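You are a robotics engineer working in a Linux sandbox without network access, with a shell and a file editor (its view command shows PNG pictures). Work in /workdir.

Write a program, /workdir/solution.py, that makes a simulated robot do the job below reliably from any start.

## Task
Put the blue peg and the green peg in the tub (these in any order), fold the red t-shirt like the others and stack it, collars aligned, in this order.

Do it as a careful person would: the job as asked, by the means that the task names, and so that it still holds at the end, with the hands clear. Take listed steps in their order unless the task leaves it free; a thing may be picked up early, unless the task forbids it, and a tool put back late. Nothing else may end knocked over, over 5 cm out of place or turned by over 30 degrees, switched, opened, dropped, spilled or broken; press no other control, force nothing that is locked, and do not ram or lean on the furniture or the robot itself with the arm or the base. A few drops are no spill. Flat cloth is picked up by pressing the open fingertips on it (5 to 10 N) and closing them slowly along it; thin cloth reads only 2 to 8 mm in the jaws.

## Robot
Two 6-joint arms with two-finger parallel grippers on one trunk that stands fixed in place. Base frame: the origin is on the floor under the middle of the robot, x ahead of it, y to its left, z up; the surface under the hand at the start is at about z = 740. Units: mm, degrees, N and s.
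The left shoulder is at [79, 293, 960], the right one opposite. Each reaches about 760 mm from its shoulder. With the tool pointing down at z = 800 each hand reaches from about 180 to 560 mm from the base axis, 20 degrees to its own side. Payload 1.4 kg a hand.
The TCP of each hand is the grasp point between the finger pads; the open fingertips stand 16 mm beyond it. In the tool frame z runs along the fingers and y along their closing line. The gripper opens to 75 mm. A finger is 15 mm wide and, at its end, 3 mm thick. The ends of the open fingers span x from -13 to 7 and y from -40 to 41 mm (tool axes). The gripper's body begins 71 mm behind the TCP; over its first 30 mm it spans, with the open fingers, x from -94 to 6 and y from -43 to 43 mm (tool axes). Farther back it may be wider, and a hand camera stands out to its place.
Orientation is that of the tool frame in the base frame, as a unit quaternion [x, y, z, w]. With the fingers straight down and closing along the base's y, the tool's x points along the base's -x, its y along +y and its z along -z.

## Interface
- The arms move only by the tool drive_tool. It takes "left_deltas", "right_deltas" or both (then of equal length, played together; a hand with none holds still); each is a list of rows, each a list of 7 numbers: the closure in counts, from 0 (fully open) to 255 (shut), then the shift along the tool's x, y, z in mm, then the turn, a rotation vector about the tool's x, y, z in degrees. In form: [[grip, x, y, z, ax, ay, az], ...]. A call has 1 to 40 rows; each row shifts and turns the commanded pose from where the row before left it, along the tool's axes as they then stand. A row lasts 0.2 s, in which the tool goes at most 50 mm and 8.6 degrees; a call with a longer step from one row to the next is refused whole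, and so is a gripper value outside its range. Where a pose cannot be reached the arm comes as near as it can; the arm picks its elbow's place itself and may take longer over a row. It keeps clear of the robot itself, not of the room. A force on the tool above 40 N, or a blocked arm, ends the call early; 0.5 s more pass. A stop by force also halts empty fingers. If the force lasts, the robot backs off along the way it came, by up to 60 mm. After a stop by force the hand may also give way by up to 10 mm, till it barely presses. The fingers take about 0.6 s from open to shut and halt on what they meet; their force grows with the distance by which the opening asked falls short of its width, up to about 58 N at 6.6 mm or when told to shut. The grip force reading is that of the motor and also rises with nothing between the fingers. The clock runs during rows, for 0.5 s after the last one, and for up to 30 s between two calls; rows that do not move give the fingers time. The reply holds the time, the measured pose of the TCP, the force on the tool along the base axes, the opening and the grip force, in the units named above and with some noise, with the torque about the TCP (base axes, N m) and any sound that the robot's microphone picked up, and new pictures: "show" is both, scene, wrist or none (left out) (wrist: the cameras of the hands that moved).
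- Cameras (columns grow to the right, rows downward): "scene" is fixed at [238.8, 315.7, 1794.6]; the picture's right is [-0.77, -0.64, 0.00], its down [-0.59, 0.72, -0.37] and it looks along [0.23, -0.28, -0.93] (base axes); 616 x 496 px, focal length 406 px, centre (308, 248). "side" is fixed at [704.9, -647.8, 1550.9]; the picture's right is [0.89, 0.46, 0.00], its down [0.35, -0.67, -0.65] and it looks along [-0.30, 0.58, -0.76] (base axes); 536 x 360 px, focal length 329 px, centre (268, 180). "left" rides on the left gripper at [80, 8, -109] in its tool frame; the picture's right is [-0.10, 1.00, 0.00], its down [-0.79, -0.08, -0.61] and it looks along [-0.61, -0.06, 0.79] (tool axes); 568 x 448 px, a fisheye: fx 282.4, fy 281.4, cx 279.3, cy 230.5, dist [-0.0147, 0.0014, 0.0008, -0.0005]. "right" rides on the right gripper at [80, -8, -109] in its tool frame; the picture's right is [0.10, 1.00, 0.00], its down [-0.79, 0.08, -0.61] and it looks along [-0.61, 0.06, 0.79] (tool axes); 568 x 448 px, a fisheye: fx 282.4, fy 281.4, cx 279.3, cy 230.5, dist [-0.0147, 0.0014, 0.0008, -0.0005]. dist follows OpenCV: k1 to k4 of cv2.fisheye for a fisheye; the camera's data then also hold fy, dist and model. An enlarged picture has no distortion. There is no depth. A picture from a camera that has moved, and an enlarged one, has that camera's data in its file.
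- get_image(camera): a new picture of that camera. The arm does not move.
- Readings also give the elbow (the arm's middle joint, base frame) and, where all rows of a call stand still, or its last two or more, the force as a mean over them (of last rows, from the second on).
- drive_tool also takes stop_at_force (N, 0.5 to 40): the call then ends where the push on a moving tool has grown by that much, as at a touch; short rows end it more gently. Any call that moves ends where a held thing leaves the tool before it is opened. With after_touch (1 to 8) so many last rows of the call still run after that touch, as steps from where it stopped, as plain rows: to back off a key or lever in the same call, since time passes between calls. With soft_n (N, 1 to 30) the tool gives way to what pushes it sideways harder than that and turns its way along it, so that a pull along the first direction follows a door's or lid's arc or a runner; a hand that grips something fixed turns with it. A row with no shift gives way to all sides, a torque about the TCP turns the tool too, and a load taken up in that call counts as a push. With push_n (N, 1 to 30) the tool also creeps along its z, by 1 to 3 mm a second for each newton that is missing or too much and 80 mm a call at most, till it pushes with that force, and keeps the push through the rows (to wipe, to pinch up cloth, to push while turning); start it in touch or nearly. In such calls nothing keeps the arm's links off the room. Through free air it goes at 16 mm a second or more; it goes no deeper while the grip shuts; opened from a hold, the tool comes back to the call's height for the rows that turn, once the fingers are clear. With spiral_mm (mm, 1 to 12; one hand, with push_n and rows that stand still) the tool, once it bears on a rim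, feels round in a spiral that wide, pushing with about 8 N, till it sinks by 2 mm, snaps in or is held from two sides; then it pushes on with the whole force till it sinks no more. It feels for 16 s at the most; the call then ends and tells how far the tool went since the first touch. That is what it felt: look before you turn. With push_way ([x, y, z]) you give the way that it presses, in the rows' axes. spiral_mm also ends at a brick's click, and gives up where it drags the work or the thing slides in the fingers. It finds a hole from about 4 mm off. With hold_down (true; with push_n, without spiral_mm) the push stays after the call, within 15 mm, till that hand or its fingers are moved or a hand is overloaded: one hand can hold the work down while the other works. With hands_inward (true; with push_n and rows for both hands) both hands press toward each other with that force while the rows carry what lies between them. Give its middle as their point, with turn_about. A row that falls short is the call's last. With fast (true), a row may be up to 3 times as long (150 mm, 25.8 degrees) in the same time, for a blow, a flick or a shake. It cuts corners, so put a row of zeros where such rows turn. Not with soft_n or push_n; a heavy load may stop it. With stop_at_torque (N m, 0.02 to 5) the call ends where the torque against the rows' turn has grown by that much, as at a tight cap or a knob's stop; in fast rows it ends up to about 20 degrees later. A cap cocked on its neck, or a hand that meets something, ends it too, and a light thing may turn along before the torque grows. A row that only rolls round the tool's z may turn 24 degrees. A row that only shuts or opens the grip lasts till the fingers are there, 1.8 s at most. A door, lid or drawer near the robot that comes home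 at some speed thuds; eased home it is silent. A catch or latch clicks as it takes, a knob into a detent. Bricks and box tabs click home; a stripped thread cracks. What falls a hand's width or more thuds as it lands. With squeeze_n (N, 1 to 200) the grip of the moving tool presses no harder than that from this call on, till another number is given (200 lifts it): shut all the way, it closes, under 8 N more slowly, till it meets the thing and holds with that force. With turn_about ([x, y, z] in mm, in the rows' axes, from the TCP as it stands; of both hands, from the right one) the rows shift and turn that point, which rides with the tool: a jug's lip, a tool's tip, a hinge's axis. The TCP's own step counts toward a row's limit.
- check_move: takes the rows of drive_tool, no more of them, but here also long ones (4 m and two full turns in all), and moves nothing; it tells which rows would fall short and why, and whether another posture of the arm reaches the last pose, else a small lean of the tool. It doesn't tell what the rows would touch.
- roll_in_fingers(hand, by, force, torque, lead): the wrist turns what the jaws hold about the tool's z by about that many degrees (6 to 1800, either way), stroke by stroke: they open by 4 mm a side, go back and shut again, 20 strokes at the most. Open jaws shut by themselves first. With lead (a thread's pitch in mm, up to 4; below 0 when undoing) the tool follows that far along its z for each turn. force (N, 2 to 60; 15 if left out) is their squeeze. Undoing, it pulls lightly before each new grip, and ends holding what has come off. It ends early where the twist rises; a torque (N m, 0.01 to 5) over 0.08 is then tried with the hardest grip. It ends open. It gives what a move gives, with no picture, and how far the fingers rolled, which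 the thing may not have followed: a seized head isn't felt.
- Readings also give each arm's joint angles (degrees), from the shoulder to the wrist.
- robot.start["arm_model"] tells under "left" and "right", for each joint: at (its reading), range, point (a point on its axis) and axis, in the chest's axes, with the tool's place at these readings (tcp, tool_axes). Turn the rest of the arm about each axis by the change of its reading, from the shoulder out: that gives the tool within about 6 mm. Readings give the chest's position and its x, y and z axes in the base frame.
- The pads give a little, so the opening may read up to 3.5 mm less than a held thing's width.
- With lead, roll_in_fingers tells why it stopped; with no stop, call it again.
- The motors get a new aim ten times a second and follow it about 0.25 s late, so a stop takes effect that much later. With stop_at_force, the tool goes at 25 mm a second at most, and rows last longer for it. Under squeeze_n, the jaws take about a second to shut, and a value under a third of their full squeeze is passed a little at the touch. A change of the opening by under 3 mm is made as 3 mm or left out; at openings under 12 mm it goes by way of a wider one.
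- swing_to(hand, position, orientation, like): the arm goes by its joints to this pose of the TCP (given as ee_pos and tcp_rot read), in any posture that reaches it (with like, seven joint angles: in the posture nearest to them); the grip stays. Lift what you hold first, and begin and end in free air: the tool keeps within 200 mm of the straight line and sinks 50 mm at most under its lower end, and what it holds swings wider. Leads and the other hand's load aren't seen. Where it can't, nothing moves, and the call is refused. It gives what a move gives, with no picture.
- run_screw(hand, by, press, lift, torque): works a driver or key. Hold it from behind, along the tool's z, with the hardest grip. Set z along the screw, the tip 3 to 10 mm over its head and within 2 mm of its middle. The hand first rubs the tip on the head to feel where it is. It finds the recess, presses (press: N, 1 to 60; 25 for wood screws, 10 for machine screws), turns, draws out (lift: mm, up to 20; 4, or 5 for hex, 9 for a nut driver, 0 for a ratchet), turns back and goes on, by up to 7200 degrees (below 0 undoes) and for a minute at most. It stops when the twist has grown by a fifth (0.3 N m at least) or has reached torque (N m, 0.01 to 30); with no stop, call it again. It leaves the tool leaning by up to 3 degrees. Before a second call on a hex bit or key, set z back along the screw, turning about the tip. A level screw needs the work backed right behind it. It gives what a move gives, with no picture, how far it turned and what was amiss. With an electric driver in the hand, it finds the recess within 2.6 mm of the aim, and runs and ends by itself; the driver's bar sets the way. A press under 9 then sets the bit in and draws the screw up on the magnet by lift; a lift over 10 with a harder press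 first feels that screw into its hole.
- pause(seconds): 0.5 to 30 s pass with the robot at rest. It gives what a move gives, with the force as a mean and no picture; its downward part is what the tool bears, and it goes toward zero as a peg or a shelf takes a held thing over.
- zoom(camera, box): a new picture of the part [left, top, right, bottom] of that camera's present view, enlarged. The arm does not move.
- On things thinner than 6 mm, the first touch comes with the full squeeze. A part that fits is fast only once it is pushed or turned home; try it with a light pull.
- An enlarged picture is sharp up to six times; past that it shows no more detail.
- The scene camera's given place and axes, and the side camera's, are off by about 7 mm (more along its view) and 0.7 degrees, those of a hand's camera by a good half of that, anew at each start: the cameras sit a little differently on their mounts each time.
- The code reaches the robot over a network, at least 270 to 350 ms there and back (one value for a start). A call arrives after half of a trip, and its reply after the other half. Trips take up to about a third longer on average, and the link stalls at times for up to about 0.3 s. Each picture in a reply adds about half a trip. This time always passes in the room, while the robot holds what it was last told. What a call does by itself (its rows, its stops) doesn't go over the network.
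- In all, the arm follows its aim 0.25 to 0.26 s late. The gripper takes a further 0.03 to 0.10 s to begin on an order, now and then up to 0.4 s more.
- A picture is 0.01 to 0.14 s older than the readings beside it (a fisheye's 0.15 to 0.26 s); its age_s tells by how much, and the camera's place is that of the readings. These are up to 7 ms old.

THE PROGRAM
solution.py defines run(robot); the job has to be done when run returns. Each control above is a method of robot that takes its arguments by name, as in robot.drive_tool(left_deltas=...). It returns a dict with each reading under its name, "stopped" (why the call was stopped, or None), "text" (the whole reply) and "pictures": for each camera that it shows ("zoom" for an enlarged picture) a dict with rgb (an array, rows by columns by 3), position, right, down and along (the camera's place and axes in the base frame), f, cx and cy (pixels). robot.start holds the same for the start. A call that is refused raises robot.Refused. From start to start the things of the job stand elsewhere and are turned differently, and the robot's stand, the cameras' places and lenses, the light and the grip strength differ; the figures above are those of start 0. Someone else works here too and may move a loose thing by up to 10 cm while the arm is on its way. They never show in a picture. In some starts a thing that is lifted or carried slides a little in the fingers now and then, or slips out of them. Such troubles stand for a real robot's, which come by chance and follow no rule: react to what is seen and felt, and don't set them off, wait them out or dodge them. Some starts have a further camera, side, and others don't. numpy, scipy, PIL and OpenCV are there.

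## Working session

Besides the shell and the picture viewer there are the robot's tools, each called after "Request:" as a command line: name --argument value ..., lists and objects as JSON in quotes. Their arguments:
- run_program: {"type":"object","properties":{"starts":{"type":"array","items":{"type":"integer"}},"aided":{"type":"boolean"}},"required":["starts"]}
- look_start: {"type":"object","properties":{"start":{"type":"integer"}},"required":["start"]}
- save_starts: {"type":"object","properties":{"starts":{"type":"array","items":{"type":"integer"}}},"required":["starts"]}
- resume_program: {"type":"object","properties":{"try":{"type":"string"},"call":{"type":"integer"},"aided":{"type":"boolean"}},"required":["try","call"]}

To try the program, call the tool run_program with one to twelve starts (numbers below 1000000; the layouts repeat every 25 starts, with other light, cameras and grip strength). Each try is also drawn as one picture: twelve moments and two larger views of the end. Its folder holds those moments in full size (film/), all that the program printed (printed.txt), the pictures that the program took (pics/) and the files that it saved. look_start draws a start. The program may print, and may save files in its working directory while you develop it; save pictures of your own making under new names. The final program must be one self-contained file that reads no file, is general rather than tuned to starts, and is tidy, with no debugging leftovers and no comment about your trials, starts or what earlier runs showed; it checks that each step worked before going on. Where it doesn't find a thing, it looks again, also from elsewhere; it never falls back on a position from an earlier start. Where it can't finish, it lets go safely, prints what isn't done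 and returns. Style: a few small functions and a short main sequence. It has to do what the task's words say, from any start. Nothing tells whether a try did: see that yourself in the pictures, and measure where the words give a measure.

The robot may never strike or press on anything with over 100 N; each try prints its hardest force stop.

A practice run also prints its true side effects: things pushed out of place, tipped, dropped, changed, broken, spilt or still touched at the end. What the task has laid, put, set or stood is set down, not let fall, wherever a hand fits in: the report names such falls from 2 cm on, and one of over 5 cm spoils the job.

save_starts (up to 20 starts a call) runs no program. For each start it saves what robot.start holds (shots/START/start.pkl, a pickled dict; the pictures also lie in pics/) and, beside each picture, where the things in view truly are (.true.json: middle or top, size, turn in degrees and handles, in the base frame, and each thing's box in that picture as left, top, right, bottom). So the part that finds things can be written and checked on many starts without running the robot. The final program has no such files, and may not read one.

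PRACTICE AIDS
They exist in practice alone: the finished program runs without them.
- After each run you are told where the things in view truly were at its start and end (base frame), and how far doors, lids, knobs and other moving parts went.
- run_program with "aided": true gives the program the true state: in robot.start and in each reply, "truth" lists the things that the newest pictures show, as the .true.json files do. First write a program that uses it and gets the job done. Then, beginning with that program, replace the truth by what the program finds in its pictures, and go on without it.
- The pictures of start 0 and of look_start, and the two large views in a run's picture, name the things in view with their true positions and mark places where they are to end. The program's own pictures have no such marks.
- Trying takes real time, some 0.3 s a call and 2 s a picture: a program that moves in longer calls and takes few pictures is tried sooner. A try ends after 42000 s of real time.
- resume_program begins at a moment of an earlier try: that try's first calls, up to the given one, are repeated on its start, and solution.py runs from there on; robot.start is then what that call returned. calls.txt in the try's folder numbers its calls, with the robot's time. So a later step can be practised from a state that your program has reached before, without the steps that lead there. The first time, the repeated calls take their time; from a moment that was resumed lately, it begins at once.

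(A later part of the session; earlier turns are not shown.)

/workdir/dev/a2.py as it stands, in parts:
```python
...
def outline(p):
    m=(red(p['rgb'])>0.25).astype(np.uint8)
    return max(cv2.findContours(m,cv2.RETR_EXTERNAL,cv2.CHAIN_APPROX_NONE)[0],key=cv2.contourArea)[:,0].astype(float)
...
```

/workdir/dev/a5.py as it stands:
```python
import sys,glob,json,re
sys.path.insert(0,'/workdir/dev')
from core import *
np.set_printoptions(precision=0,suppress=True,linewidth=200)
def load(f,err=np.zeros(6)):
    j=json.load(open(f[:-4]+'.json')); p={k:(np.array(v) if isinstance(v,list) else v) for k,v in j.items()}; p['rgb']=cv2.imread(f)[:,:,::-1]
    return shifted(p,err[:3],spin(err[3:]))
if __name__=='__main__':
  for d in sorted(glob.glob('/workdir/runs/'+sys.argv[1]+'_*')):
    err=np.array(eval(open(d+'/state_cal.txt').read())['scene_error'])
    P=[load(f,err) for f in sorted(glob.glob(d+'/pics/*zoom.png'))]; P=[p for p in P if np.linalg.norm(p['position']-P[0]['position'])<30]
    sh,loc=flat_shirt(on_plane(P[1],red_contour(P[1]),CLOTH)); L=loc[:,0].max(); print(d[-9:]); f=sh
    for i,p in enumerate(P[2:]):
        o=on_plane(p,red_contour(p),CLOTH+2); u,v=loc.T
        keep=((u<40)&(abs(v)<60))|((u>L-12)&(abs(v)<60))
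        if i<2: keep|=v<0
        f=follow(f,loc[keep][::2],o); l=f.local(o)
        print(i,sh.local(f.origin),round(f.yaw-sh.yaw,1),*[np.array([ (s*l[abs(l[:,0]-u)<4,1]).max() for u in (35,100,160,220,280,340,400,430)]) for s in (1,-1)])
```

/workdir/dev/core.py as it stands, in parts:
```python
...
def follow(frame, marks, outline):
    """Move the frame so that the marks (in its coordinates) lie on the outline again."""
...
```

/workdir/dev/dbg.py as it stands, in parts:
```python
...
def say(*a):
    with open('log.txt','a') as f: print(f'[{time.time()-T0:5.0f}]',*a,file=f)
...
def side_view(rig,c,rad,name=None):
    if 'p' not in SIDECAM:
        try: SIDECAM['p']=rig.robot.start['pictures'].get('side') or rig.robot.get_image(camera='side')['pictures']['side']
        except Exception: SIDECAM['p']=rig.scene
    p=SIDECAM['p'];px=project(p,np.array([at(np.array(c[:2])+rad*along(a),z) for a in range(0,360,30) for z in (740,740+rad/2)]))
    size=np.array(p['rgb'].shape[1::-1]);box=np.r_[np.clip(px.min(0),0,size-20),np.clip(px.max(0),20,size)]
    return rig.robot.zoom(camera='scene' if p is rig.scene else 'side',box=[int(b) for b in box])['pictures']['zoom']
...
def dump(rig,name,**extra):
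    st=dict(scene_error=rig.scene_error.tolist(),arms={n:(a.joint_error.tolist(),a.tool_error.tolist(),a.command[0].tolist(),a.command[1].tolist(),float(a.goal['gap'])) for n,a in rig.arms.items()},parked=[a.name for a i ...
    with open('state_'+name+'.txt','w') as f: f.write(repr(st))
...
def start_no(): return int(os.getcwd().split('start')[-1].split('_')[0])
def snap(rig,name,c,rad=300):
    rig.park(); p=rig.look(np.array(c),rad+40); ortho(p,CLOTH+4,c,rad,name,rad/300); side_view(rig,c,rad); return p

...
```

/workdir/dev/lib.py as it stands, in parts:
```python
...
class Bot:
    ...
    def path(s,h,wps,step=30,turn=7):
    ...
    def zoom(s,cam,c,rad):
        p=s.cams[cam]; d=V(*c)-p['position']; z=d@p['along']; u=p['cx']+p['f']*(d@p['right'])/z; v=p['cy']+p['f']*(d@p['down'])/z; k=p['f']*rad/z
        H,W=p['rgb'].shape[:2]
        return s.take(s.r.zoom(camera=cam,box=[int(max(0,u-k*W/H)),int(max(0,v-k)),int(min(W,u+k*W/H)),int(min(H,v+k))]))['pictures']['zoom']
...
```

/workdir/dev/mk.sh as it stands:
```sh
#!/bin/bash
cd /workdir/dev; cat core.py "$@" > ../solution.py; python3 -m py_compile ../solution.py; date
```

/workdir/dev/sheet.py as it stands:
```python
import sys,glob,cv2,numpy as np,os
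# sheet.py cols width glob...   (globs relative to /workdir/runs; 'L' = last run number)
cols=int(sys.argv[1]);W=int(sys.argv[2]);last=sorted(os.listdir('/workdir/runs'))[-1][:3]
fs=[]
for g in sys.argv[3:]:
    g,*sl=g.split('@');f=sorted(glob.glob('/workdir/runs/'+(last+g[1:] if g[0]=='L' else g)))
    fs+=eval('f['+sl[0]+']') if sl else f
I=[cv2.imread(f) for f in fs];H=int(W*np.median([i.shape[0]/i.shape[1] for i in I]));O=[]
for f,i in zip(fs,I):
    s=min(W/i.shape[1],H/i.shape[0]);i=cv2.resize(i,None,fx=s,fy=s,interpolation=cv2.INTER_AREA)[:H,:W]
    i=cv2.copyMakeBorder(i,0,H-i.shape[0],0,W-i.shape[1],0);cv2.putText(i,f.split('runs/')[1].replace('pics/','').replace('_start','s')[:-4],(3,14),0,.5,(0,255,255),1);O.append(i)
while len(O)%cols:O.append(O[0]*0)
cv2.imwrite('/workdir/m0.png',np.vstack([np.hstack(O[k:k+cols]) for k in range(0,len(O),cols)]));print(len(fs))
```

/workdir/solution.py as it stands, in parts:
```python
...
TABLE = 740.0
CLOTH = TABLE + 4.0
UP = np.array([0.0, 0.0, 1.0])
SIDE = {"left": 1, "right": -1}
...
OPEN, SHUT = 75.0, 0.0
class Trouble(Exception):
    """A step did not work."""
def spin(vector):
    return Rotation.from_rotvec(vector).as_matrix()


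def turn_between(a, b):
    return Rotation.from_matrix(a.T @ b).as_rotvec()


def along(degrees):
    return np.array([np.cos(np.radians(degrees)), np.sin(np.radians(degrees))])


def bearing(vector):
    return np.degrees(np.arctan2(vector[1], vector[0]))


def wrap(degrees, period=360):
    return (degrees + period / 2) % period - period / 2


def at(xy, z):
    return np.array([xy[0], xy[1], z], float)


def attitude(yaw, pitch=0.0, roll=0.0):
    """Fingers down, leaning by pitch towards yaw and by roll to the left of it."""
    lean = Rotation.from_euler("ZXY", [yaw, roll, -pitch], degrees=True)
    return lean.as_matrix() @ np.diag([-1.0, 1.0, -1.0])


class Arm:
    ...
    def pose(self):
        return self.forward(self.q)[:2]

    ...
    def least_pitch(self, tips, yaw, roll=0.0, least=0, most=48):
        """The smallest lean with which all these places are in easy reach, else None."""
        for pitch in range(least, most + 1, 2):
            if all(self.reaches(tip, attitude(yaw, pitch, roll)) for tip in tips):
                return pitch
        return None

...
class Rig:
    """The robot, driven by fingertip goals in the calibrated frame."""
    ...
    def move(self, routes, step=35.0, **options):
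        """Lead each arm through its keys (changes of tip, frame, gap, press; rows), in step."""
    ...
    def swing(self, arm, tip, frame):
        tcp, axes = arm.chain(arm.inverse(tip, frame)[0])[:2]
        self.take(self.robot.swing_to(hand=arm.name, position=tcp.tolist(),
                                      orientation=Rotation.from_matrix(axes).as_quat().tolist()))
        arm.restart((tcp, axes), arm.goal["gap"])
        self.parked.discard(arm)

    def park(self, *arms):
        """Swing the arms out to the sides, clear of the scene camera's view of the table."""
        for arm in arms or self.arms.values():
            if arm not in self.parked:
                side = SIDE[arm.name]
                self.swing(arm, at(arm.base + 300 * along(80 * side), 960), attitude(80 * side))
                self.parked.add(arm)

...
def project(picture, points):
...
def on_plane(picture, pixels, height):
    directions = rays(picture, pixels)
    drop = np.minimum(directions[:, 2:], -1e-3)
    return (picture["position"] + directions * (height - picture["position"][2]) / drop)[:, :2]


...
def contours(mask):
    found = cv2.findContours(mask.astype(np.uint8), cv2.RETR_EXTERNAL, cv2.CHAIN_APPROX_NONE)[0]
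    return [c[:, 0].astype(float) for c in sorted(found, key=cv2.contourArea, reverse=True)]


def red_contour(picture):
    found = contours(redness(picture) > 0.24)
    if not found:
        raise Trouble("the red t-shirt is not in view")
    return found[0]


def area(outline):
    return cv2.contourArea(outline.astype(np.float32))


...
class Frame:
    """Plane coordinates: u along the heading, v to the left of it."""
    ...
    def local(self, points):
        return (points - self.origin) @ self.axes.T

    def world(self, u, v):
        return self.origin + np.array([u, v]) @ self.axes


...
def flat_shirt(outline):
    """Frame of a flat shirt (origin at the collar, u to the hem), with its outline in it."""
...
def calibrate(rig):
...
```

View /workdir/m0.png

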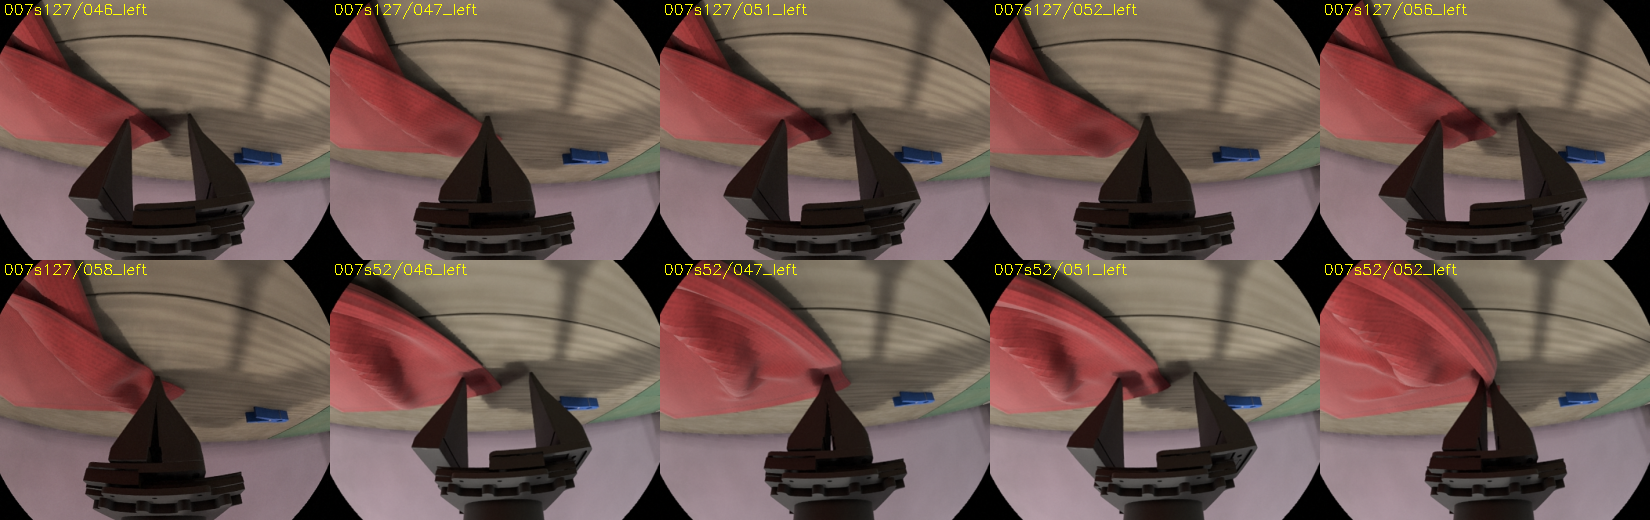

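```bash
cd /workdir/dev; cat > cloth.py <<'E'

# ---------------------------------------------------------------- cloth

WIDTH = 189.0
PILE = 782.0


def unit(vector):
    return vector / np.linalg.norm(vector)


def landmarks(local):
    u, v = local[:, 0], np.abs(local[:, 1])
    length = np.median(u[(u > 0.9 * u.max()) & (v < 120)])
    half = np.median(v[(u > 0.6 * length) & (u < 0.9 * length)])
    sleeve = np.c_[u, v][v > half + 15]
    upper, lower = sleeve[sleeve[:, 1].argmax()], sleeve[(sleeve @ [1, 0.3]).argmax()]
    return length, half, upper, lower


def approach(rig, arm, xy):
    """Bring a parked arm over the table, short of a place."""
    if arm in rig.parked:
        heading = bearing(xy - arm.base)
        reach = np.clip(np.linalg.norm(xy - arm.base), 300, 380)
        rig.swing(arm, at(arm.base + reach * along(heading), 900), attitude(heading))


def retreat(rig, *arms):
    routes = {}
    for arm in arms:
        offset = arm.goal["tip"][:2] - arm.base
        reach, heading = np.clip(np.linalg.norm(offset), 280, 400), bearing(offset)
        if len(arms) > 1:
            heading = np.clip(heading, -20, 20)
        routes[arm] = [dict(tip=at(arm.base + reach * along(heading), 880), frame=attitude(heading))]
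    rig.move(routes, step=45, tag='retreat')
    rig.park(*arms)


def tilted(frame, outward, degrees):
    """The tool leant over so that its fingers point in, against the outward direction."""
    return spin(np.cross(at(outward, 0), UP) * -np.radians(degrees)) @ frame


def jaw_goal(inner, outward, frame, gap, floor, thick, most):
    """One fingertip on the cloth at inner, the other one on the floor outward of it."""
    tilt = min(np.degrees(np.arcsin(min(1, thick / max(gap, 1)))), most)
    reach = at(outward * np.cos(np.radians(tilt)), -np.sin(np.radians(tilt))) * gap / 2
    tip = at(inner + reach[:2], floor - reach[2] + 7 * abs(frame[2, 0]))
    return dict(tip=tip, frame=tilted(frame, outward, tilt), gap=gap)


def pinch(rig, grips, gap=62.0, press=2.0, thick=0.0, most=0.0, floor=TABLE + 2):
    """grips: arm -> (inner finger's place, outward direction, frame)."""
    def goals(gap, lift=0.0, **more):
        return {arm: jaw_goal(*grip, gap, floors[arm] + lift, thick, most) | more for arm, grip in grips.items()}

    def go(*stages, **options):
        rig.move({arm: [stage[arm] for stage in stages] for arm in grips}, **options)

    floors = dict.fromkeys(grips, floor)
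    for arm, grip in grips.items():
        approach(rig, arm, grip[0])
    go(goals(gap, 55), goals(gap, 22), tag='hover')
    go(goals(gap, step=8), goals(gap, press=5.0, rows=2), tag='feel', show='wrist')
    floors = {arm: floor + np.clip(arm.pose()[0][2] - arm.goal["tip"][2], -8, 8) for arm in grips}
    go(*[goals(gap * share, press=press) for share in np.linspace(7 / 8, 0, 8)], goals(0, rows=2), goals(0, press=0.0),
       tag='shut', show='wrist')
    return all(arm.width > 1.2 for arm in grips)


def grip_edges(rig, edges, bite=42.0, gap=62.0, **options):
    """edges: arm -> (place on the cloth's edge, outward direction, frame). Gives the depth of the grip."""
    for _ in range(3):
        if pinch(rig, {arm: (edge - bite * out, out, frame) for arm, (edge, out, frame) in edges.items()}, gap, **options):
            return bite
        say('MISSED')
        rig.move({arm: [dict(gap=30.0, rows=2), dict(tip=arm.goal["tip"] + UP * 30)] for arm in edges})
        bite, gap = bite + 7, min(gap + 7, OPEN)
    raise Trouble("the cloth would not be pinched")


def arc(start, end, rise, first, last, count=10):
    keys = []
    for share in np.linspace(0, 1, count + 1)[1:]:
        tip = start + (end - start) * (1 - np.cos(np.pi * share)) / 2 + UP * rise * np.sin(np.pi * share)
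        keys.append(dict(tip=tip, frame=first @ spin(turn_between(first, last) * share), step=25))
    return keys


def let_go(rig, wipes, gap=26.0, rise=4.0):
    """Open, and stroke the gathered edge flat along the given way."""
    routes = {}
    for arm, wipe in wipes.items():
        end = arm.goal["tip"] + at(wipe, rise)
        back = unit(arm.base - end[:2]) * 30
        routes[arm] = [dict(gap=gap, rows=2), dict(rows=2), dict(tip=end, step=12), dict(tip=end + at(back / 3, 25), step=15),
                       dict(tip=end + at(back, 55))]
    rig.move(routes, tag='release')


def yellowness(picture):
    r, g, b = cv2.split(cv2.GaussianBlur(picture["rgb"].astype(np.float32), (0, 0), 0.8) + 4)
    return (np.minimum(r, 1.3 * g) - b) / (r + b)


def box_frame(outline, yaw):
    """Centre frame and size of the smallest rectangle round an outline, headed near yaw."""
    centre, size, turn = cv2.minAreaRect(outline.astype(np.float32))
    frame = Frame(centre, yaw + wrap(turn - yaw, 90))
    return frame, np.ptp(frame.local(outline), axis=0)
E
cat > e8.py <<'E'

class Shirt:
    def __init__(self,rig):
        p=rig.look(np.array([440.,0]),400); self.frame,self.flat=flat_shirt(on_plane(p,red_contour(p),CLOTH))
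        self.length,self.half,self.upper,self.lower=landmarks(self.flat); self.folded=[]; self.n=0
        self.outline=self.frame.origin+self.flat@self.frame.axes
        say(self.frame.origin,self.frame.yaw,self.length,self.half,self.upper,self.lower)
    def marks(self):
        u,v=self.flat.T
        keep=((u<30)&(abs(v)<62))|((u>self.length-10)&(abs(v)<50))
        if len(self.folded)<2: return self.flat[keep|(v*self.folded[0]<0)][::2]
        return np.r_[self.flat[keep][::2],self.edge[::2]]
    def look(self,rig):
        p=snap(rig,'o%d'%self.n,self.frame.world(225,0),270); self.outline=on_plane(p,red_contour(p),CLOTH+2)
        self.frame=follow(self.frame,self.marks(),self.outline); l=self.frame.local(self.outline)
        if len(self.folded)==1: self.edge=l[(l[:,1]*self.folded[0]>50)&(l[:,0]>40)&(l[:,0]<self.length-30)]
        say('LOOK',self.frame.origin,round(self.frame.yaw,1),*[np.array([int((s*l[abs(l[:,0]-u)<4,1]).max()) for u in (35,100,160,220,280,340,400,425)]) for s in (1,-1)])
        dump(rig,'o%d'%self.n); self.n+=1

def fold_sleeve(rig,sh,s,arm,P):
    W=lambda u,v: sh.frame.world(u,v*s); D=lambda d: W(*d)-W(0,0); vf=WIDTH/2
    mid=(sh.upper+sh.lower)/2; e=unit(sh.lower-sh.upper); n=np.array([-e[1],e[0]]); n*=np.sign(n[1]); a=bearing(n)
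    lo=sh.frame.local(sh.outline)*[1,s]; k=lo[lo[:,1].argmax()]
    f0=attitude(sh.frame.yaw+s*(a-90)); f1=attitude(sh.frame.yaw-s*(a-90))
    g=mid-n*grip_edges(rig,{arm:(W(*(mid+k-sh.upper)),D(n),f0)})
    rig.move({arm:arc(arm.goal['tip'],at(W(g[0],2*vf-g[1]+P['short']),CLOTH+14),0.85*(g[1]-vf),f0,f1)},tag='sleeve',show='wrist')
    let_go(rig,{arm:D(n*[1,-1])*P['wipe']}); retreat(rig,arm)

def fold_hem(rig,sh,s,arm,P):
    W=lambda u,v: sh.frame.world(u,v*s); D=lambda d: W(*d)-W(0,0); vf=WIDTH/2
    lo=sh.frame.local(sh.outline)*[1,s]; lo=lo[lo[:,0]>250]; k=lo[(lo@[0.6,1.]).argmax()]
    def side_point(d):
        c=lo[abs(np.linalg.norm(lo-k,axis=1)-d)<4]; return c[(c@[-1,0.3]).argmax()]
    E=side_point(P['back']); e=unit(side_point(15)-side_point(65)); turn=np.clip(bearing(e)*0.6,-5,20); n=along(90+turn)
    yaw0=sh.frame.yaw+s*turn; say('corner',k,E,bearing(e))
    p0=arm.least_pitch([at(W(*(E-42*n)),CLOTH),at(W(*E),CLOTH+50)],yaw0) or 46
    end=W(sh.length-P['back'],2*vf-(sh.half-42)-P['more']); yaw1=sh.frame.yaw-s*10
    p1=arm.least_pitch([at(end+D([0,-P['wipe']]),CLOTH+20)],yaw1) or 46; say('pitch',p0,p1)
    f0,f1=attitude(yaw0,p0),attitude(yaw1,max(p0,p1))
    grip_edges(rig,{arm:(W(*E),D(n),f0)})
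    rig.move({arm:arc(arm.goal['tip'],at(end,CLOTH+12),P['rise'],f0,f1,8)},tag='hem',show='wrist')
    let_go(rig,{arm:D([0,-P['wipe']])}); retreat(rig,arm)

def fold_collar(rig,sh,P):
    F=sh.frame; lo=F.local(sh.outline); arms=list(rig.arms.values()); V=68
    ue={a:lo[abs(lo[:,1]-V*SIDE[a.name])<5,0].min() for a in arms}; say('shoulders',list(ue.values()))
    fr=lambda a,pitch,roll=0: attitude(F.yaw-90*SIDE[a.name],pitch,roll*SIDE[a.name])
    for a in arms:
        approach(rig,a,F.world(100,230*SIDE[a.name]))
    rig.move({a:[dict(tip=at(F.world(60,V*1.3*SIDE[a.name]),840),frame=fr(a,26))] for a in arms})
    bite=grip_edges(rig,{a:(F.world(ue[a],V*SIDE[a.name]),-F.axes[0],fr(a,26)) for a in arms},bite=P['cbite'],gap=P['cbite']+16)
    ug=np.mean(list(ue.values()))+bite
    key=lambda a,u,h,pitch,roll=0: dict(tip=at(F.world(u,(V+3)*SIDE[a.name]),TABLE+h),frame=fr(a,pitch,roll),step=25)
    rig.move({a:[key(a,ug,60,26),key(a,ug-10,P['h'],40)] for a in arms},tag='lift',show='wrist'); side_view(rig,F.world(150,0),330)
    p=rig.look(F.world(280,0),220); l=F.local(on_plane(p,red_contour(p),CLOTH)); hem=np.percentile(l[abs(l[:,1])<50,0],100); say('hem',hem)
    r=(sh.length+5)/2-ug; uf=hem-sh.length/2
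    K={a:[key(a,uf+(r-4)*np.sin(t)*(1-0.12*np.sin(2*t)),28+(r-18)*np.cos(t)*(1-0.12*np.sin(2*t)),40-14*t/1.57,P['croll']*t/1.57) for t in np.linspace(0.2,np.pi/2,7)] for a in arms}
    rig.move(K,tag='lay',show='wrist'); side_view(rig,F.world(150,0),250)
    let_go(rig,{a:F.axes[0]*P['cwipe'] for a in arms},rise=0); retreat(rig,*arms)

def packet(rig,name,c,yaw,z=TABLE+14):
    p=snap(rig,name,c,200); o=on_plane(p,red_contour(p),z); f,size=box_frame(o,yaw); say('PACKET',f.origin,round(f.yaw,1),size,'fill',round(area(o)/size.prod(),2)); dump(rig,name)
    return f,size

def carry(rig,f,size,pile,P):
    a=rig.right; T=P['T']; bite=48
    if T=='corner':
        out=unit(-size); g=-size/2-out*12; bite=52
    else: out=np.array([0,-1.]); g=np.array([0,-size[1]/2])
    n0=out@f.axes; n1=out@pile.axes; fr=lambda n: attitude(bearing(n)+90)
    grip_edges(rig,{a:(f.world(*g),n0,fr(n0))},bite=bite,gap=72,thick=P['thick'],most=35,press=4,floor=TABLE); side_view(rig,f.origin,200)
    start=a.goal['tip']; end=pile.world(*(g-out*(bite-12))); H=P['H']
    if T=='hang':
        r=size[1]-bite+10; top=PILE+r+15
        K=[dict(tip=at(f.world(0,size[1]/2-40),top),frame=attitude(f.yaw,20,20)),dict(tip=at(pile.world(0,size[1]/2+15),top),frame=attitude(pile.yaw,20,20))]
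        rig.move({a:K},step=25,tag='hang'); side_view(rig,pile.origin+[0,100],300)
        K=[dict(tip=at(end-n1*r*(1-np.sin(t)),PILE+10+(r-10)*np.cos(t)**1.4),frame=attitude(pile.yaw,20*np.cos(t),20+10*np.sin(t))) for t in np.linspace(0.3,1.57,7)]
        rig.move({a:K},step=20,tag='lay',show='wrist')
    else:
        B=[start[:2],start[:2]+n0*60,end-n1*130,end]; K=[dict(tip=start+at(n0*10,40),step=15)]
        for t in np.linspace(0,1,13)[1:]:
            xy=(1-t)**3*B[0]+3*t*(1-t)**2*B[1]+3*t*t*(1-t)*B[2]+t**3*B[3]; n=unit(n0*(1-t)+n1*t)
            K.append(dict(tip=at(xy,np.interp(t,[0,.15,.6,1],[790,PILE+H,PILE+H,PILE+10])),frame=tilted(fr(n),n,35),step=20))
        rig.move({a:K[:5]},tag='drag'); side_view(rig,pile.origin+[0,150],300)
        rig.move({a:K[5:9]},tag='drag'); side_view(rig,pile.origin+[0,100],250)
        rig.move({a:K[9:]},tag='drag',show='wrist')
    side_view(rig,pile.origin,200)
    let_go(rig,{a:n1*50},gap=45,rise=0); retreat(rig,a)

def experiment(robot):
    rig=Rig(robot); V=start_no()//25%8
    P=dict(order='sh',short=22,wipe=35,back=40,more=0,rise=45,cbite=38,h=250,croll=0,cwipe=40,T='side',H=60,thick=12)
    P.update([{},dict(order='hs',T='hang'),dict(wipe=0,more=15,T='corner',H=30,cwipe=0),dict(order='hs',back=25,more=10,H=110,cbite=30),
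              dict(back=60,T='hang',thick=18,croll=-15),dict(order='hs',back=55,rise=60,T='corner',thick=18,cbite=46)][V])
    say('fit',calibrate(rig),P); dump(rig,'cal'); sh=Shirt(rig)
    p=rig.look(np.array([320.,-410]),260); pile,size=box_frame(on_plane(p,contours(yellowness(p)>0.4)[0],PILE-6),5); say('pile',pile.origin,pile.yaw,size)
    for s,arm in ((1,rig.left),(-1,rig.right)):
        sh.folded.append(s)
        for part in P['order']:
            (fold_sleeve if part=='s' else fold_hem)(rig,sh,s,arm,P); sh.look(rig)
    fold_collar(rig,sh,P)
    f,size=packet(rig,'o4',sh.frame.world(170,0),sh.frame.yaw)
    carry(rig,f,size,pile,P)
    packet(rig,'o5',pile.origin,pile.yaw,PILE+12)
E
./mk.sh dbg.py cloth.py e8.py
python3 - <<'E'
import sys; sys.path.insert(0,'/workdir')
from solution import *
f=attitude(0); print(tilted(f,np.array([0,-1.]),30)[:,2], attitude(0,0,30)[:,2])
print(jaw_goal(np.array([0,0.]),np.array([0,-1.]),f,70,740,12,35))
import pickle
for s in (0,1,2,3,4,5):
  p=pickle.load(open(f'/workdir/shots/{s}/start.pkl','rb'))['pictures']['scene']; y=yellowness(p); print(np.percentile(y,[50,95,99,99.7]))
E
```

```text
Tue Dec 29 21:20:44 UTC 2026
[ 0.   0.5 -0.9] [ 0.   0.5 -0.9]
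{'tip': array([  0. , -34.5, 746. ]), 'frame': array([[-1. ,  0. ,  0. ],
       [ 0. ,  1. ,  0.2],
       [ 0. ,  0.2, -1. ]]), 'gap': 70}
[0.  0.1 0.3 0.4]
[0.1 0.3 0.4 0.5]
[0.  0.3 0.4 0.4]
[0.  0.1 0.4 0.4]
[0.1 0.1 0.3 0.4]
[0.1 0.3 0.4 0.5]
```

```bash
cd /workdir; python3 - <<'E'
import sys; sys.path.insert(0,'/workdir'); sys.path.insert(0,'/workdir/dev')
from solution import *
from a5 import load
import glob
np.set_printoptions(precision=2)
for d in sorted(glob.glob('runs/007_*')):
    p=load(sorted(glob.glob(d+'/pics/*zoom.png'))[0]); y=yellowness(p)
    pts=project(p,np.array([[298,-392,782],[298,-340,782],[700,-200,740],[500,300,740],[393,0,744.]])).astype(int)
    print(d,[y[r,c].round(2) for c,r in pts],[p['rgb'][r,c].tolist() for c,r in pts[[0,2]]])
E
```

```text
runs/007_start102 [np.float32(0.37), np.float32(0.37), np.float32(0.14), np.float32(0.13), np.float32(0.09)] [[252, 224, 112], [161, 141, 120]]
runs/007_start127 [np.float32(0.44), np.float32(0.43), np.float32(0.13), np.float32(0.11), np.float32(0.07)] [[198, 166, 73], [105, 93, 80]]Traceback (most recent call last):
  File "<stdin>", line 9, in <module>
IndexError: index 504 is out of bounds for axis 0 with size 496
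```

```bash
cd /workdir/dev; sed -i 's/yellowness(p)>0.4/yellowness(p)>0.28/' e8.py; ./mk.sh dbg.py cloth.py e8.py
```

```text
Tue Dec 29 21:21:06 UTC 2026
```

Request:
run_program --starts '[0,25,50,75,100,125]'

```text
start 0: the program ran to its end; ended at 209 s after 94 calls; force stops 0; side effects: none; picture: runs/010_start0/film.png
truly, at the start (base frame, mm): blue peg middle [430.0, 394.0, 747.0], turned -41.0 degrees; peg tub top [601.0, -387.0, 744.0], turned -83.0 degrees; green peg middle [560.0, 404.0, 747.0], turned -52.0 degrees; red t-shirt middle [444.0, 15.0, 742.0], its own corners (two of the hem, then the upper outer ends) [[677.0, 179.0, 742.0], [674.0, -154.0, 742.0], [326.0, -236.0, 743.0], [332.0, 269.0, 743.0]], the middle of its top edge [241.0, 17.0, 742.0], 100% lying open; folded yellow t-shirt middle [339.0, -402.0, 771.0], turned -86.0 degrees; folded blue t-shirt middle [352.0, -407.0, 750.0], turned -89.0 degrees; tub middle [601.0, -387.0, 765.0], turned -83.0 degrees
truly, at the end (base frame, mm): blue peg middle [430.0, 394.0, 747.0], turned -41.0 degrees; peg tub top [601.0, -387.0, 744.0], turned -83.0 degrees; green peg middle [560.0, 404.0, 747.0], turned -52.0 degrees; red t-shirt middle [342.0, -450.0, 793.0], its own corners (two of the hem, then the upper outer ends) [[450.0, -339.0, 764.0], [440.0, -517.0, 787.0], [374.0, -503.0, 786.0], [361.0, -453.0, 786.0]], the middle of its top edge [448.0, -453.0, 790.0], 28% lying open; white test lead middle [312.0, -664.0, 743.0]; folded yellow t-shirt middle [344.0, -451.0, 771.0], turned -89.0 degrees; red test lead middle [312.0, -766.0, 743.0]; folded blue t-shirt middle [355.0, -456.0, 750.0], turned -91.0 degrees; white test plug middle [430.0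, -640.0, 746.0], turned -90.0 degrees; white test plug middle [430.0, -688.0, 746.0], turned -90.0 degrees; red test plug middle [430.0, -742.0, 746.0], turned -90.0 degrees; red test plug middle [430.0, -790.0, 746.0], turned -90.0 degrees

start 25: the program ran to its end; ended at 214 s after 92 calls; force stops 0; side effects: none; picture: runs/010_start25/film.png
truly, at the start (base frame, mm): blue peg middle [430.0, 394.0, 747.0], turned -41.0 degrees; peg tub top [601.0, -387.0, 744.0], turned -83.0 degrees; green peg middle [560.0, 404.0, 747.0], turned -52.0 degrees; red t-shirt middle [444.0, 15.0, 742.0], its own corners (two of the hem, then the upper outer ends) [[677.0, 179.0, 742.0], [674.0, -154.0, 742.0], [326.0, -236.0, 743.0], [332.0, 269.0, 743.0]], the middle of its top edge [241.0, 17.0, 742.0], 100% lying open; folded yellow t-shirt middle [339.0, -402.0, 771.0], turned -86.0 degrees; folded blue t-shirt middle [352.0, -407.0, 750.0], turned -89.0 degrees; black key stem middle [370.0, 795.0, 764.0], turned -90.0 degrees; brass contact rail middle [435.0, 777.0, 755.0], turned -90.0 degrees; black key stem middle [370.0, 830.0, 764.0], turned -90.0 degrees
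truly, at the end (base frame, mm): blue peg middle [430.0, 394.0, 747.0], turned -41.0 degrees; peg tub top [601.0, -387.0, 744.0], turned -83.0 degrees; green peg middle [560.0, 404.0, 747.0], turned -52.0 degrees; red t-shirt middle [347.0, -300.0, 773.0], its own corners (two of the hem, then the upper outer ends) [[422.0, -190.0, 756.0], [410.0, -208.0, 758.0], [363.0, -415.0, 797.0], [373.0, -250.0, 745.0]], the middle of its top edge [422.0, -354.0, 787.0], 36% lying open; white test lead middle [312.0, -664.0, 743.0]; red test lead middle [312.0, -766.0, 743.0]; folded yellow t-shirt middle [339.0, -405.0, 771.0], turned -86.0 degrees; folded blue t-shirt middle [352.0, -410.0, 750.0], turned -89.0 degrees; black key stem middle [370.0, 795.0, 764.0], turned -90.0 degrees; white test plug middle [430.0, -640.0, 746.0], turned -90.0 degrees; white test plug middle [430.0, -688.0, 746.0], turned -90.0 degrees; black key stem middle [370.0, 830.0, 764.0], turned -90.0 degrees; red test plug middle [430.0, -742.0, 746.0], turned -90.0 degrees; brass contact rail middle [435.0, 777.0, 755.0], turned -90.0 degrees; red test plug middle [430.0, -790.0, 746.0], turned -90.0 degrees

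start 50: the program ran to its end; ended at 210 s after 94 calls; force stops 0; side effects: tee pile was pushed out of place; picture: runs/010_start50/film.png
truly, at the start (base frame, mm): blue peg middle [430.0, 394.0, 747.0], turned -41.0 degrees; peg tub top [601.0, -387.0, 744.0], turned -83.0 degrees; green peg middle [560.0, 404.0, 747.0], turned -52.0 degrees; red t-shirt middle [444.0, 15.0, 742.0], its own corners (two of the hem, then the upper outer ends) [[677.0, 179.0, 742.0], [674.0, -154.0, 742.0], [326.0, -236.0, 743.0], [332.0, 269.0, 743.0]], the middle of its top edge [241.0, 17.0, 742.0], 100% lying open; folded yellow t-shirt middle [339.0, -402.0, 771.0], turned -86.0 degrees; folded blue t-shirt middle [352.0, -407.0, 750.0], turned -89.0 degrees
truly, at the end (base frame, mm): blue peg middle [430.0, 394.0, 747.0], turned -41.0 degrees; peg tub top [601.0, -387.0, 744.0], turned -83.0 degrees; green peg middle [560.0, 404.0, 747.0], turned -52.0 degrees; red t-shirt middle [304.0, -421.0, 791.0], its own corners (two of the hem, then the upper outer ends) [[412.0, -320.0, 749.0], [412.0, -467.0, 792.0], [296.0, -408.0, 786.0], [289.0, -451.0, 791.0]], the middle of its top edge [403.0, -414.0, 795.0], 26% lying open; folded yellow t-shirt middle [303.0, -457.0, 771.0], turned -90.0 degrees; white test lead middle [312.0, -664.0, 743.0]; folded blue t-shirt middle [320.0, -453.0, 750.0], turned -93.0 degrees; red test lead middle [312.0, -766.0, 743.0]; white test plug middle [430.0, -640.0, 746.0], turned -90.0 degrees; white test plug middle [430.0, -688.0, 746.0], turned -90.0 degrees; red test plug middle [430.0, -742.0, 746.0], turned -90.0 degrees; red test plug middle [430.0, -790.0, 746.0], turned -90.0 degrees

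start 75: the program ran to its end; ended at 213 s after 90 calls; force stops 1, the hardest at 40 N; side effects: red tee is still touched; picture: runs/010_start75/film.png
truly, at the start (base frame, mm): blue peg middle [430.0, 394.0, 747.0], turned -41.0 degrees; peg tub top [601.0, -387.0, 744.0], turned -83.0 degrees; green peg middle [560.0, 404.0, 747.0], turned -52.0 degrees; red t-shirt middle [444.0, 15.0, 742.0], its own corners (two of the hem, then the upper outer ends) [[677.0, 179.0, 742.0], [674.0, -154.0, 742.0], [326.0, -236.0, 743.0], [332.0, 269.0, 743.0]], the middle of its top edge [241.0, 17.0, 742.0], 100% lying open; folded yellow t-shirt middle [339.0, -402.0, 771.0], turned -86.0 degrees; folded blue t-shirt middle [352.0, -407.0, 750.0], turned -89.0 degrees; black key stem middle [370.0, 795.0, 764.0], turned -90.0 degrees; brass contact rail middle [435.0, 777.0, 755.0], turned -90.0 degrees; black key stem middle [370.0, 830.0, 764.0], turned -90.0 degrees; tub middle [601.0, -387.0, 765.0], turned -83.0 degrees
truly, at the end (base frame, mm): blue peg middle [430.0, 394.0, 747.0], turned -41.0 degrees; peg tub top [601.0, -387.0, 744.0], turned -83.0 degrees; green peg middle [560.0, 404.0, 747.0], turned -52.0 degrees; red t-shirt middle [418.0, 0.0, 755.0], its own corners (two of the hem, then the upper outer ends) [[522.0, 19.0, 759.0], [508.0, -5.0, 751.0], [382.0, -119.0, 741.0], [423.0, 73.0, 750.0]], the middle of its top edge [520.0, 13.0, 762.0], 30% lying open; folded yellow t-shirt middle [339.0, -402.0, 771.0], turned -86.0 degrees; folded blue t-shirt middle [352.0, -407.0, 750.0], turned -89.0 degrees; tub middle [601.0, -387.0, 765.0], turned -83.0 degrees; black key stem middle [370.0, 795.0, 764.0], turned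 -90.0 degrees; brass contact rail middle [435.0, 777.0, 755.0], turned -90.0 degrees

start 100: the program ran to its end; ended at 208 s after 86 calls; force stops 1, the hardest at 40 N; side effects: red tee is still touched; picture: runs/010_start100/film.png
truly, at the start (base frame, mm): blue peg middle [430.0, 394.0, 747.0], turned -41.0 degrees; peg tub top [601.0, -387.0, 744.0], turned -83.0 degrees; green peg middle [560.0, 404.0, 747.0], turned -52.0 degrees; red t-shirt middle [444.0, 15.0, 742.0], its own corners (two of the hem, then the upper outer ends) [[677.0, 179.0, 742.0], [674.0, -154.0, 742.0], [326.0, -236.0, 743.0], [332.0, 269.0, 743.0]], the middle of its top edge [241.0, 17.0, 742.0], 100% lying open; black key stem middle [370.0, 795.0, 764.0], turned -90.0 degrees; brass contact rail middle [435.0, 777.0, 755.0], turned -90.0 degrees; black key stem middle [370.0, 830.0, 764.0], turned -90.0 degrees; folded yellow t-shirt middle [339.0, -402.0, 771.0], turned -86.0 degrees; folded blue t-shirt middle [352.0, -407.0, 750.0], turned -89.0 degrees; black key stem middle [370.0, 865.0, 764.0], turned -90.0 degrees; black key stem middle [370.0, 900.0, 764.0], turned -90.0 degrees; tub middle [601.0, -387.0, 765.0], turned -83.0 degrees
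truly, at the end (base frame, mm): blue peg middle [430.0, 394.0, 747.0], turned -41.0 degrees; peg tub top [601.0, -387.0, 744.0], turned -83.0 degrees; green peg middle [560.0, 404.0, 747.0], turned -52.0 degrees; red t-shirt middle [382.0, 12.0, 754.0], its own corners (two of the hem, then the upper outer ends) [[489.0, 87.0, 749.0], [498.0, -91.0, 756.0], [415.0, 33.0, 745.0], [385.0, -25.0, 750.0]], the middle of its top edge [475.0, 11.0, 746.0], 32% lying open; folded yellow t-shirt middle [339.0, -402.0, 771.0], turned -86.0 degrees; folded blue t-shirt middle [352.0, -407.0, 750.0], turned -89.0 degrees; tub middle [601.0, -387.0, 765.0], turned -83.0 degrees; black key stem middle [370.0, 795.0, 764.0], turned -90.0 degrees; black key stem middle [370.0, 830.0, 764.0], turned -90.0 degrees; brass contact rail middle [435.0, 777.0, 755.0], turned -90.0 degrees

start 125: the program ran to its end; ended at 187 s after 82 calls; force stops 1, the hardest at 40 N; side effects: red tee is still touched; picture: runs/010_start125/film.png
truly, at the start (base frame, mm): blue peg middle [430.0, 394.0, 747.0], turned -41.0 degrees; peg tub top [601.0, -387.0, 744.0], turned -83.0 degrees; green peg middle [560.0, 404.0, 747.0], turned -52.0 degrees; red t-shirt middle [444.0, 15.0, 742.0], its own corners (two of the hem, then the upper outer ends) [[677.0, 179.0, 742.0], [674.0, -154.0, 742.0], [326.0, -236.0, 743.0], [332.0, 269.0, 743.0]], the middle of its top edge [241.0, 17.0, 742.0], 100% lying open; black key stem middle [370.0, 795.0, 764.0], turned -90.0 degrees; brass contact rail middle [435.0, 777.0, 755.0], turned -90.0 degrees; black key stem middle [370.0, 830.0, 764.0], turned -90.0 degrees; black key stem middle [370.0, 865.0, 764.0], turned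 -90.0 degrees; folded yellow t-shirt middle [339.0, -402.0, 771.0], turned -86.0 degrees; black key stem middle [370.0, 900.0, 764.0], turned -90.0 degrees; folded blue t-shirt middle [352.0, -407.0, 750.0], turned -89.0 degrees
truly, at the end (base frame, mm): blue peg middle [430.0, 394.0, 747.0], turned -41.0 degrees; peg tub top [601.0, -387.0, 744.0], turned -83.0 degrees; green peg middle [560.0, 404.0, 747.0], turned -52.0 degrees; red t-shirt middle [417.0, -4.0, 756.0], its own corners (two of the hem, then the upper outer ends) [[518.0, -3.0, 755.0], [500.0, -77.0, 742.0], [446.0, -7.0, 745.0], [427.0, 11.0, 756.0]], the middle of its top edge [505.0, -15.0, 760.0], 25% lying open; folded yellow t-shirt middle [339.0, -402.0, 771.0], turned -86.0 degrees; folded blue t-shirt middle [352.0, -407.0, 750.0], turned -89.0 degrees; black key stem middle [370.0, 795.0, 764.0], turned -90.0 degrees; black key stem middle [370.0, 830.0, 764.0], turned -90.0 degrees; tub middle [601.0, -387.0, 765.0], turned -83.0 degrees; brass contact rail middle [435.0, 777.0, 755.0], turned -90.0 degrees; black key stem middle [370.0, 865.0, 764.0], turned -90.0 degrees
```

```bash
cd /workdir; for s in 0 25 50 75 100 125; do echo "== $s"; grep -E 'LOOK|MISS|hem [0-9]|PACKET|Trouble|Error|TEXT' runs/010_start$s/log.txt | cut -c8-190; done; python3 dev/sheet.py 6 300 'L_start0/o?.png' 'L_start25/o?.png' 'L_start50/o?.png' 'L_start75/o?.png' 'L_start100/o?.png' 'L_start125/o?.png'
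```

```text
== 0
 LOOK [216.5  40.1] -3.3 [ 78  84  84  78  99 120 134 139] [136 254 232 166 165 164 161 160]
 LOOK [218.7  42.5] -3.0 [80 84 86 88 91 94 90 85] [131 256 232 168 165 162 159 157]
 LOOK [226.5  26.5] -0.4 [79 84 86 88 92 94 89 85] [ 88  95  98 102 116 131 145  42]
 LOOK [231.3  20.2] 1.2 [79 84 86 88 92 93 91 91] [ 88  95  99 101 105 104  93  95]
 hem 279.9215237065703
 PACKET [410.5  34.5] 0.3 [213.  216.8] fill 0.88
 PACKET [ 334.4 -437.4] 6.7 [221.1 244.1] fill 0.83
== 25
 LOOK [229.7  24.6] 0.6 [111 202 229 177 116  97  84  78] [134 251 231 165 165 165 165 165]
 LOOK [232.4  30.2] -0.4 [97 94 91 90 90 88 83 79] [133 254 230 167 166 164 163 163]
 LOOK [248.3  27.4] -1.9 [98 94 91 92 90 88 82 78] [112 203 230 176 118  91  67  61]
 LOOK [249.8  23.9] -1.3 [92 91 92 92 91 87 81 76] [90 88 89 87 82 79 71 65]
 hem 280.31401982332454
 PACKET [414.6  -7.5] -2.9 [222.3 228.2] fill 0.79
 PACKET [ 374.1 -297.8] 18.3 [229.5 347.2] fill 0.64
== 50
 LOOK [223.4  33.2] -2.6 [ 81  82  81  76 102 140 163 100] [135 254 232 167 167 166 164 163]
 LOOK [223.5  33.9] -2.6 [84 86 88 89 89 87 77 75] [125 255 231 168 167 166 165 164]
 LOOK [228.4  21.2] -0.8 [82 86 88 89 90 86 76 71] [ 75  86  94  96 113 131 146 106]
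 LOOK [238.3  10.4] 1.9 [83 86 88 89 89 86 77 76] [74 85 93 96 99 94 77 83]
 hem 290.16197150757864
 PACKET [424.2  23.8] 3.4 [216.3 196. ] fill 0.87
 PACKET [ 314.6 -421.5] 6.0 [222.5 232. ] fill 0.83
== 75
 LOOK [231.8  18.3] 0.8 [103 188 234 176 107  85  74  70] [133 254 235 167 167 167 165 164]
 LOOK [233.9  22.9] -0.1 [94 89 87 84 83 80 74 71] [130 255 233 168 168 166 164 163]
 LOOK [253.1  12.5] 0.9 [94 88 87 85 83 80 73 71] [122 209 231 178 120  99  86  82]
 LOOK [255.5  10.5] 1.2 [87 84 86 86 83 80 73 70] [94 98 87 91 91 94 87 81]
 MISSED
 MISSED
 hem 284.15280386692325
 PACKET [426.2 -13.9] -0.2 [225.4 225. ] fill 0.83
 TEXT ['stops so far: 1, the hardest at 40 N', 'stopped in row 9 (right hand): the force on the tool passed its limit at 40 N (the readings are from after the stop); the commanded pos
se Trouble(reply["stopped"])
th>.Trouble: stopped in row 9 (right hand): the force on the tool passed its limit at 40 N (the readings are from after the stop); the commanded pose is now the measured one
== 100
 LOOK [216.1  24.2] -1.2 [ 75  86  90  92 119 148 167  95] [133 251 229 165 164 162 160 159]
 LOOK [215.2  23.9] -0.9 [ 77  86  93  98 102 101 115 119] [132 252 228 166 165 162 160 159]
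 LOOK [220.1  11.1] 1.1 [ 75  86  94  99 102 102 110 111] [ 82  91  94  94 108 123 134 134]
 LOOK [227.    6.1] 1.5 [ 74  87  94  99 103 101 107 109] [84 91 96 97 99 97 80 78]
 MISSED
 hem 251.05277987280655
 PACKET [375.2   7. ] 3.1 [210.3 239.4] fill 0.86
 TEXT ['stops so far: 1, the hardest at 40 N', 'stopped in row 7 (right hand): the force on the tool passed its limit at 40 N (the readings are from after the stop); the commanded pos
se Trouble(reply["stopped"])
th>.Trouble: stopped in row 7 (right hand): the force on the tool passed its limit at 40 N (the readings are from after the stop); the commanded pose is now the measured one
== 125
 LOOK [229.1  20.1] 0.8 [ 99 186 234 178 109  87  79  80] [132 254 230 166 165 164 164 163]
 LOOK [230.3  25. ] -0.1 [93 94 88 84 80 76 78 76] [125 253 229 167 166 164 163 162]
 LOOK [248.4  22.3] -1.2 [98 92 87 85 81 76 76 73] [115 203 228 172 115  83  67  61]
 LOOK [253.1  15.2] 0.2 [96 92 89 87 81 75 73 69] [96 93 90 86 84 76 70 63]
 hem 279.9271978901587
 PACKET [426.5   7.8] 1.7 [215.8 190. ] fill 0.84
 TEXT ['stops so far: 1, the hardest at 40 N', 'stopped in row 5 (right hand): the force on the tool passed its limit at 40 N (the readings are from after the stop); the commanded pos
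se Trouble(reply["stopped"])
th>.Trouble: stopped in row 5 (right hand): the force on the tool passed its limit at 40 N (the readings are from after the stop); the commanded pose is now the measured one
33
```

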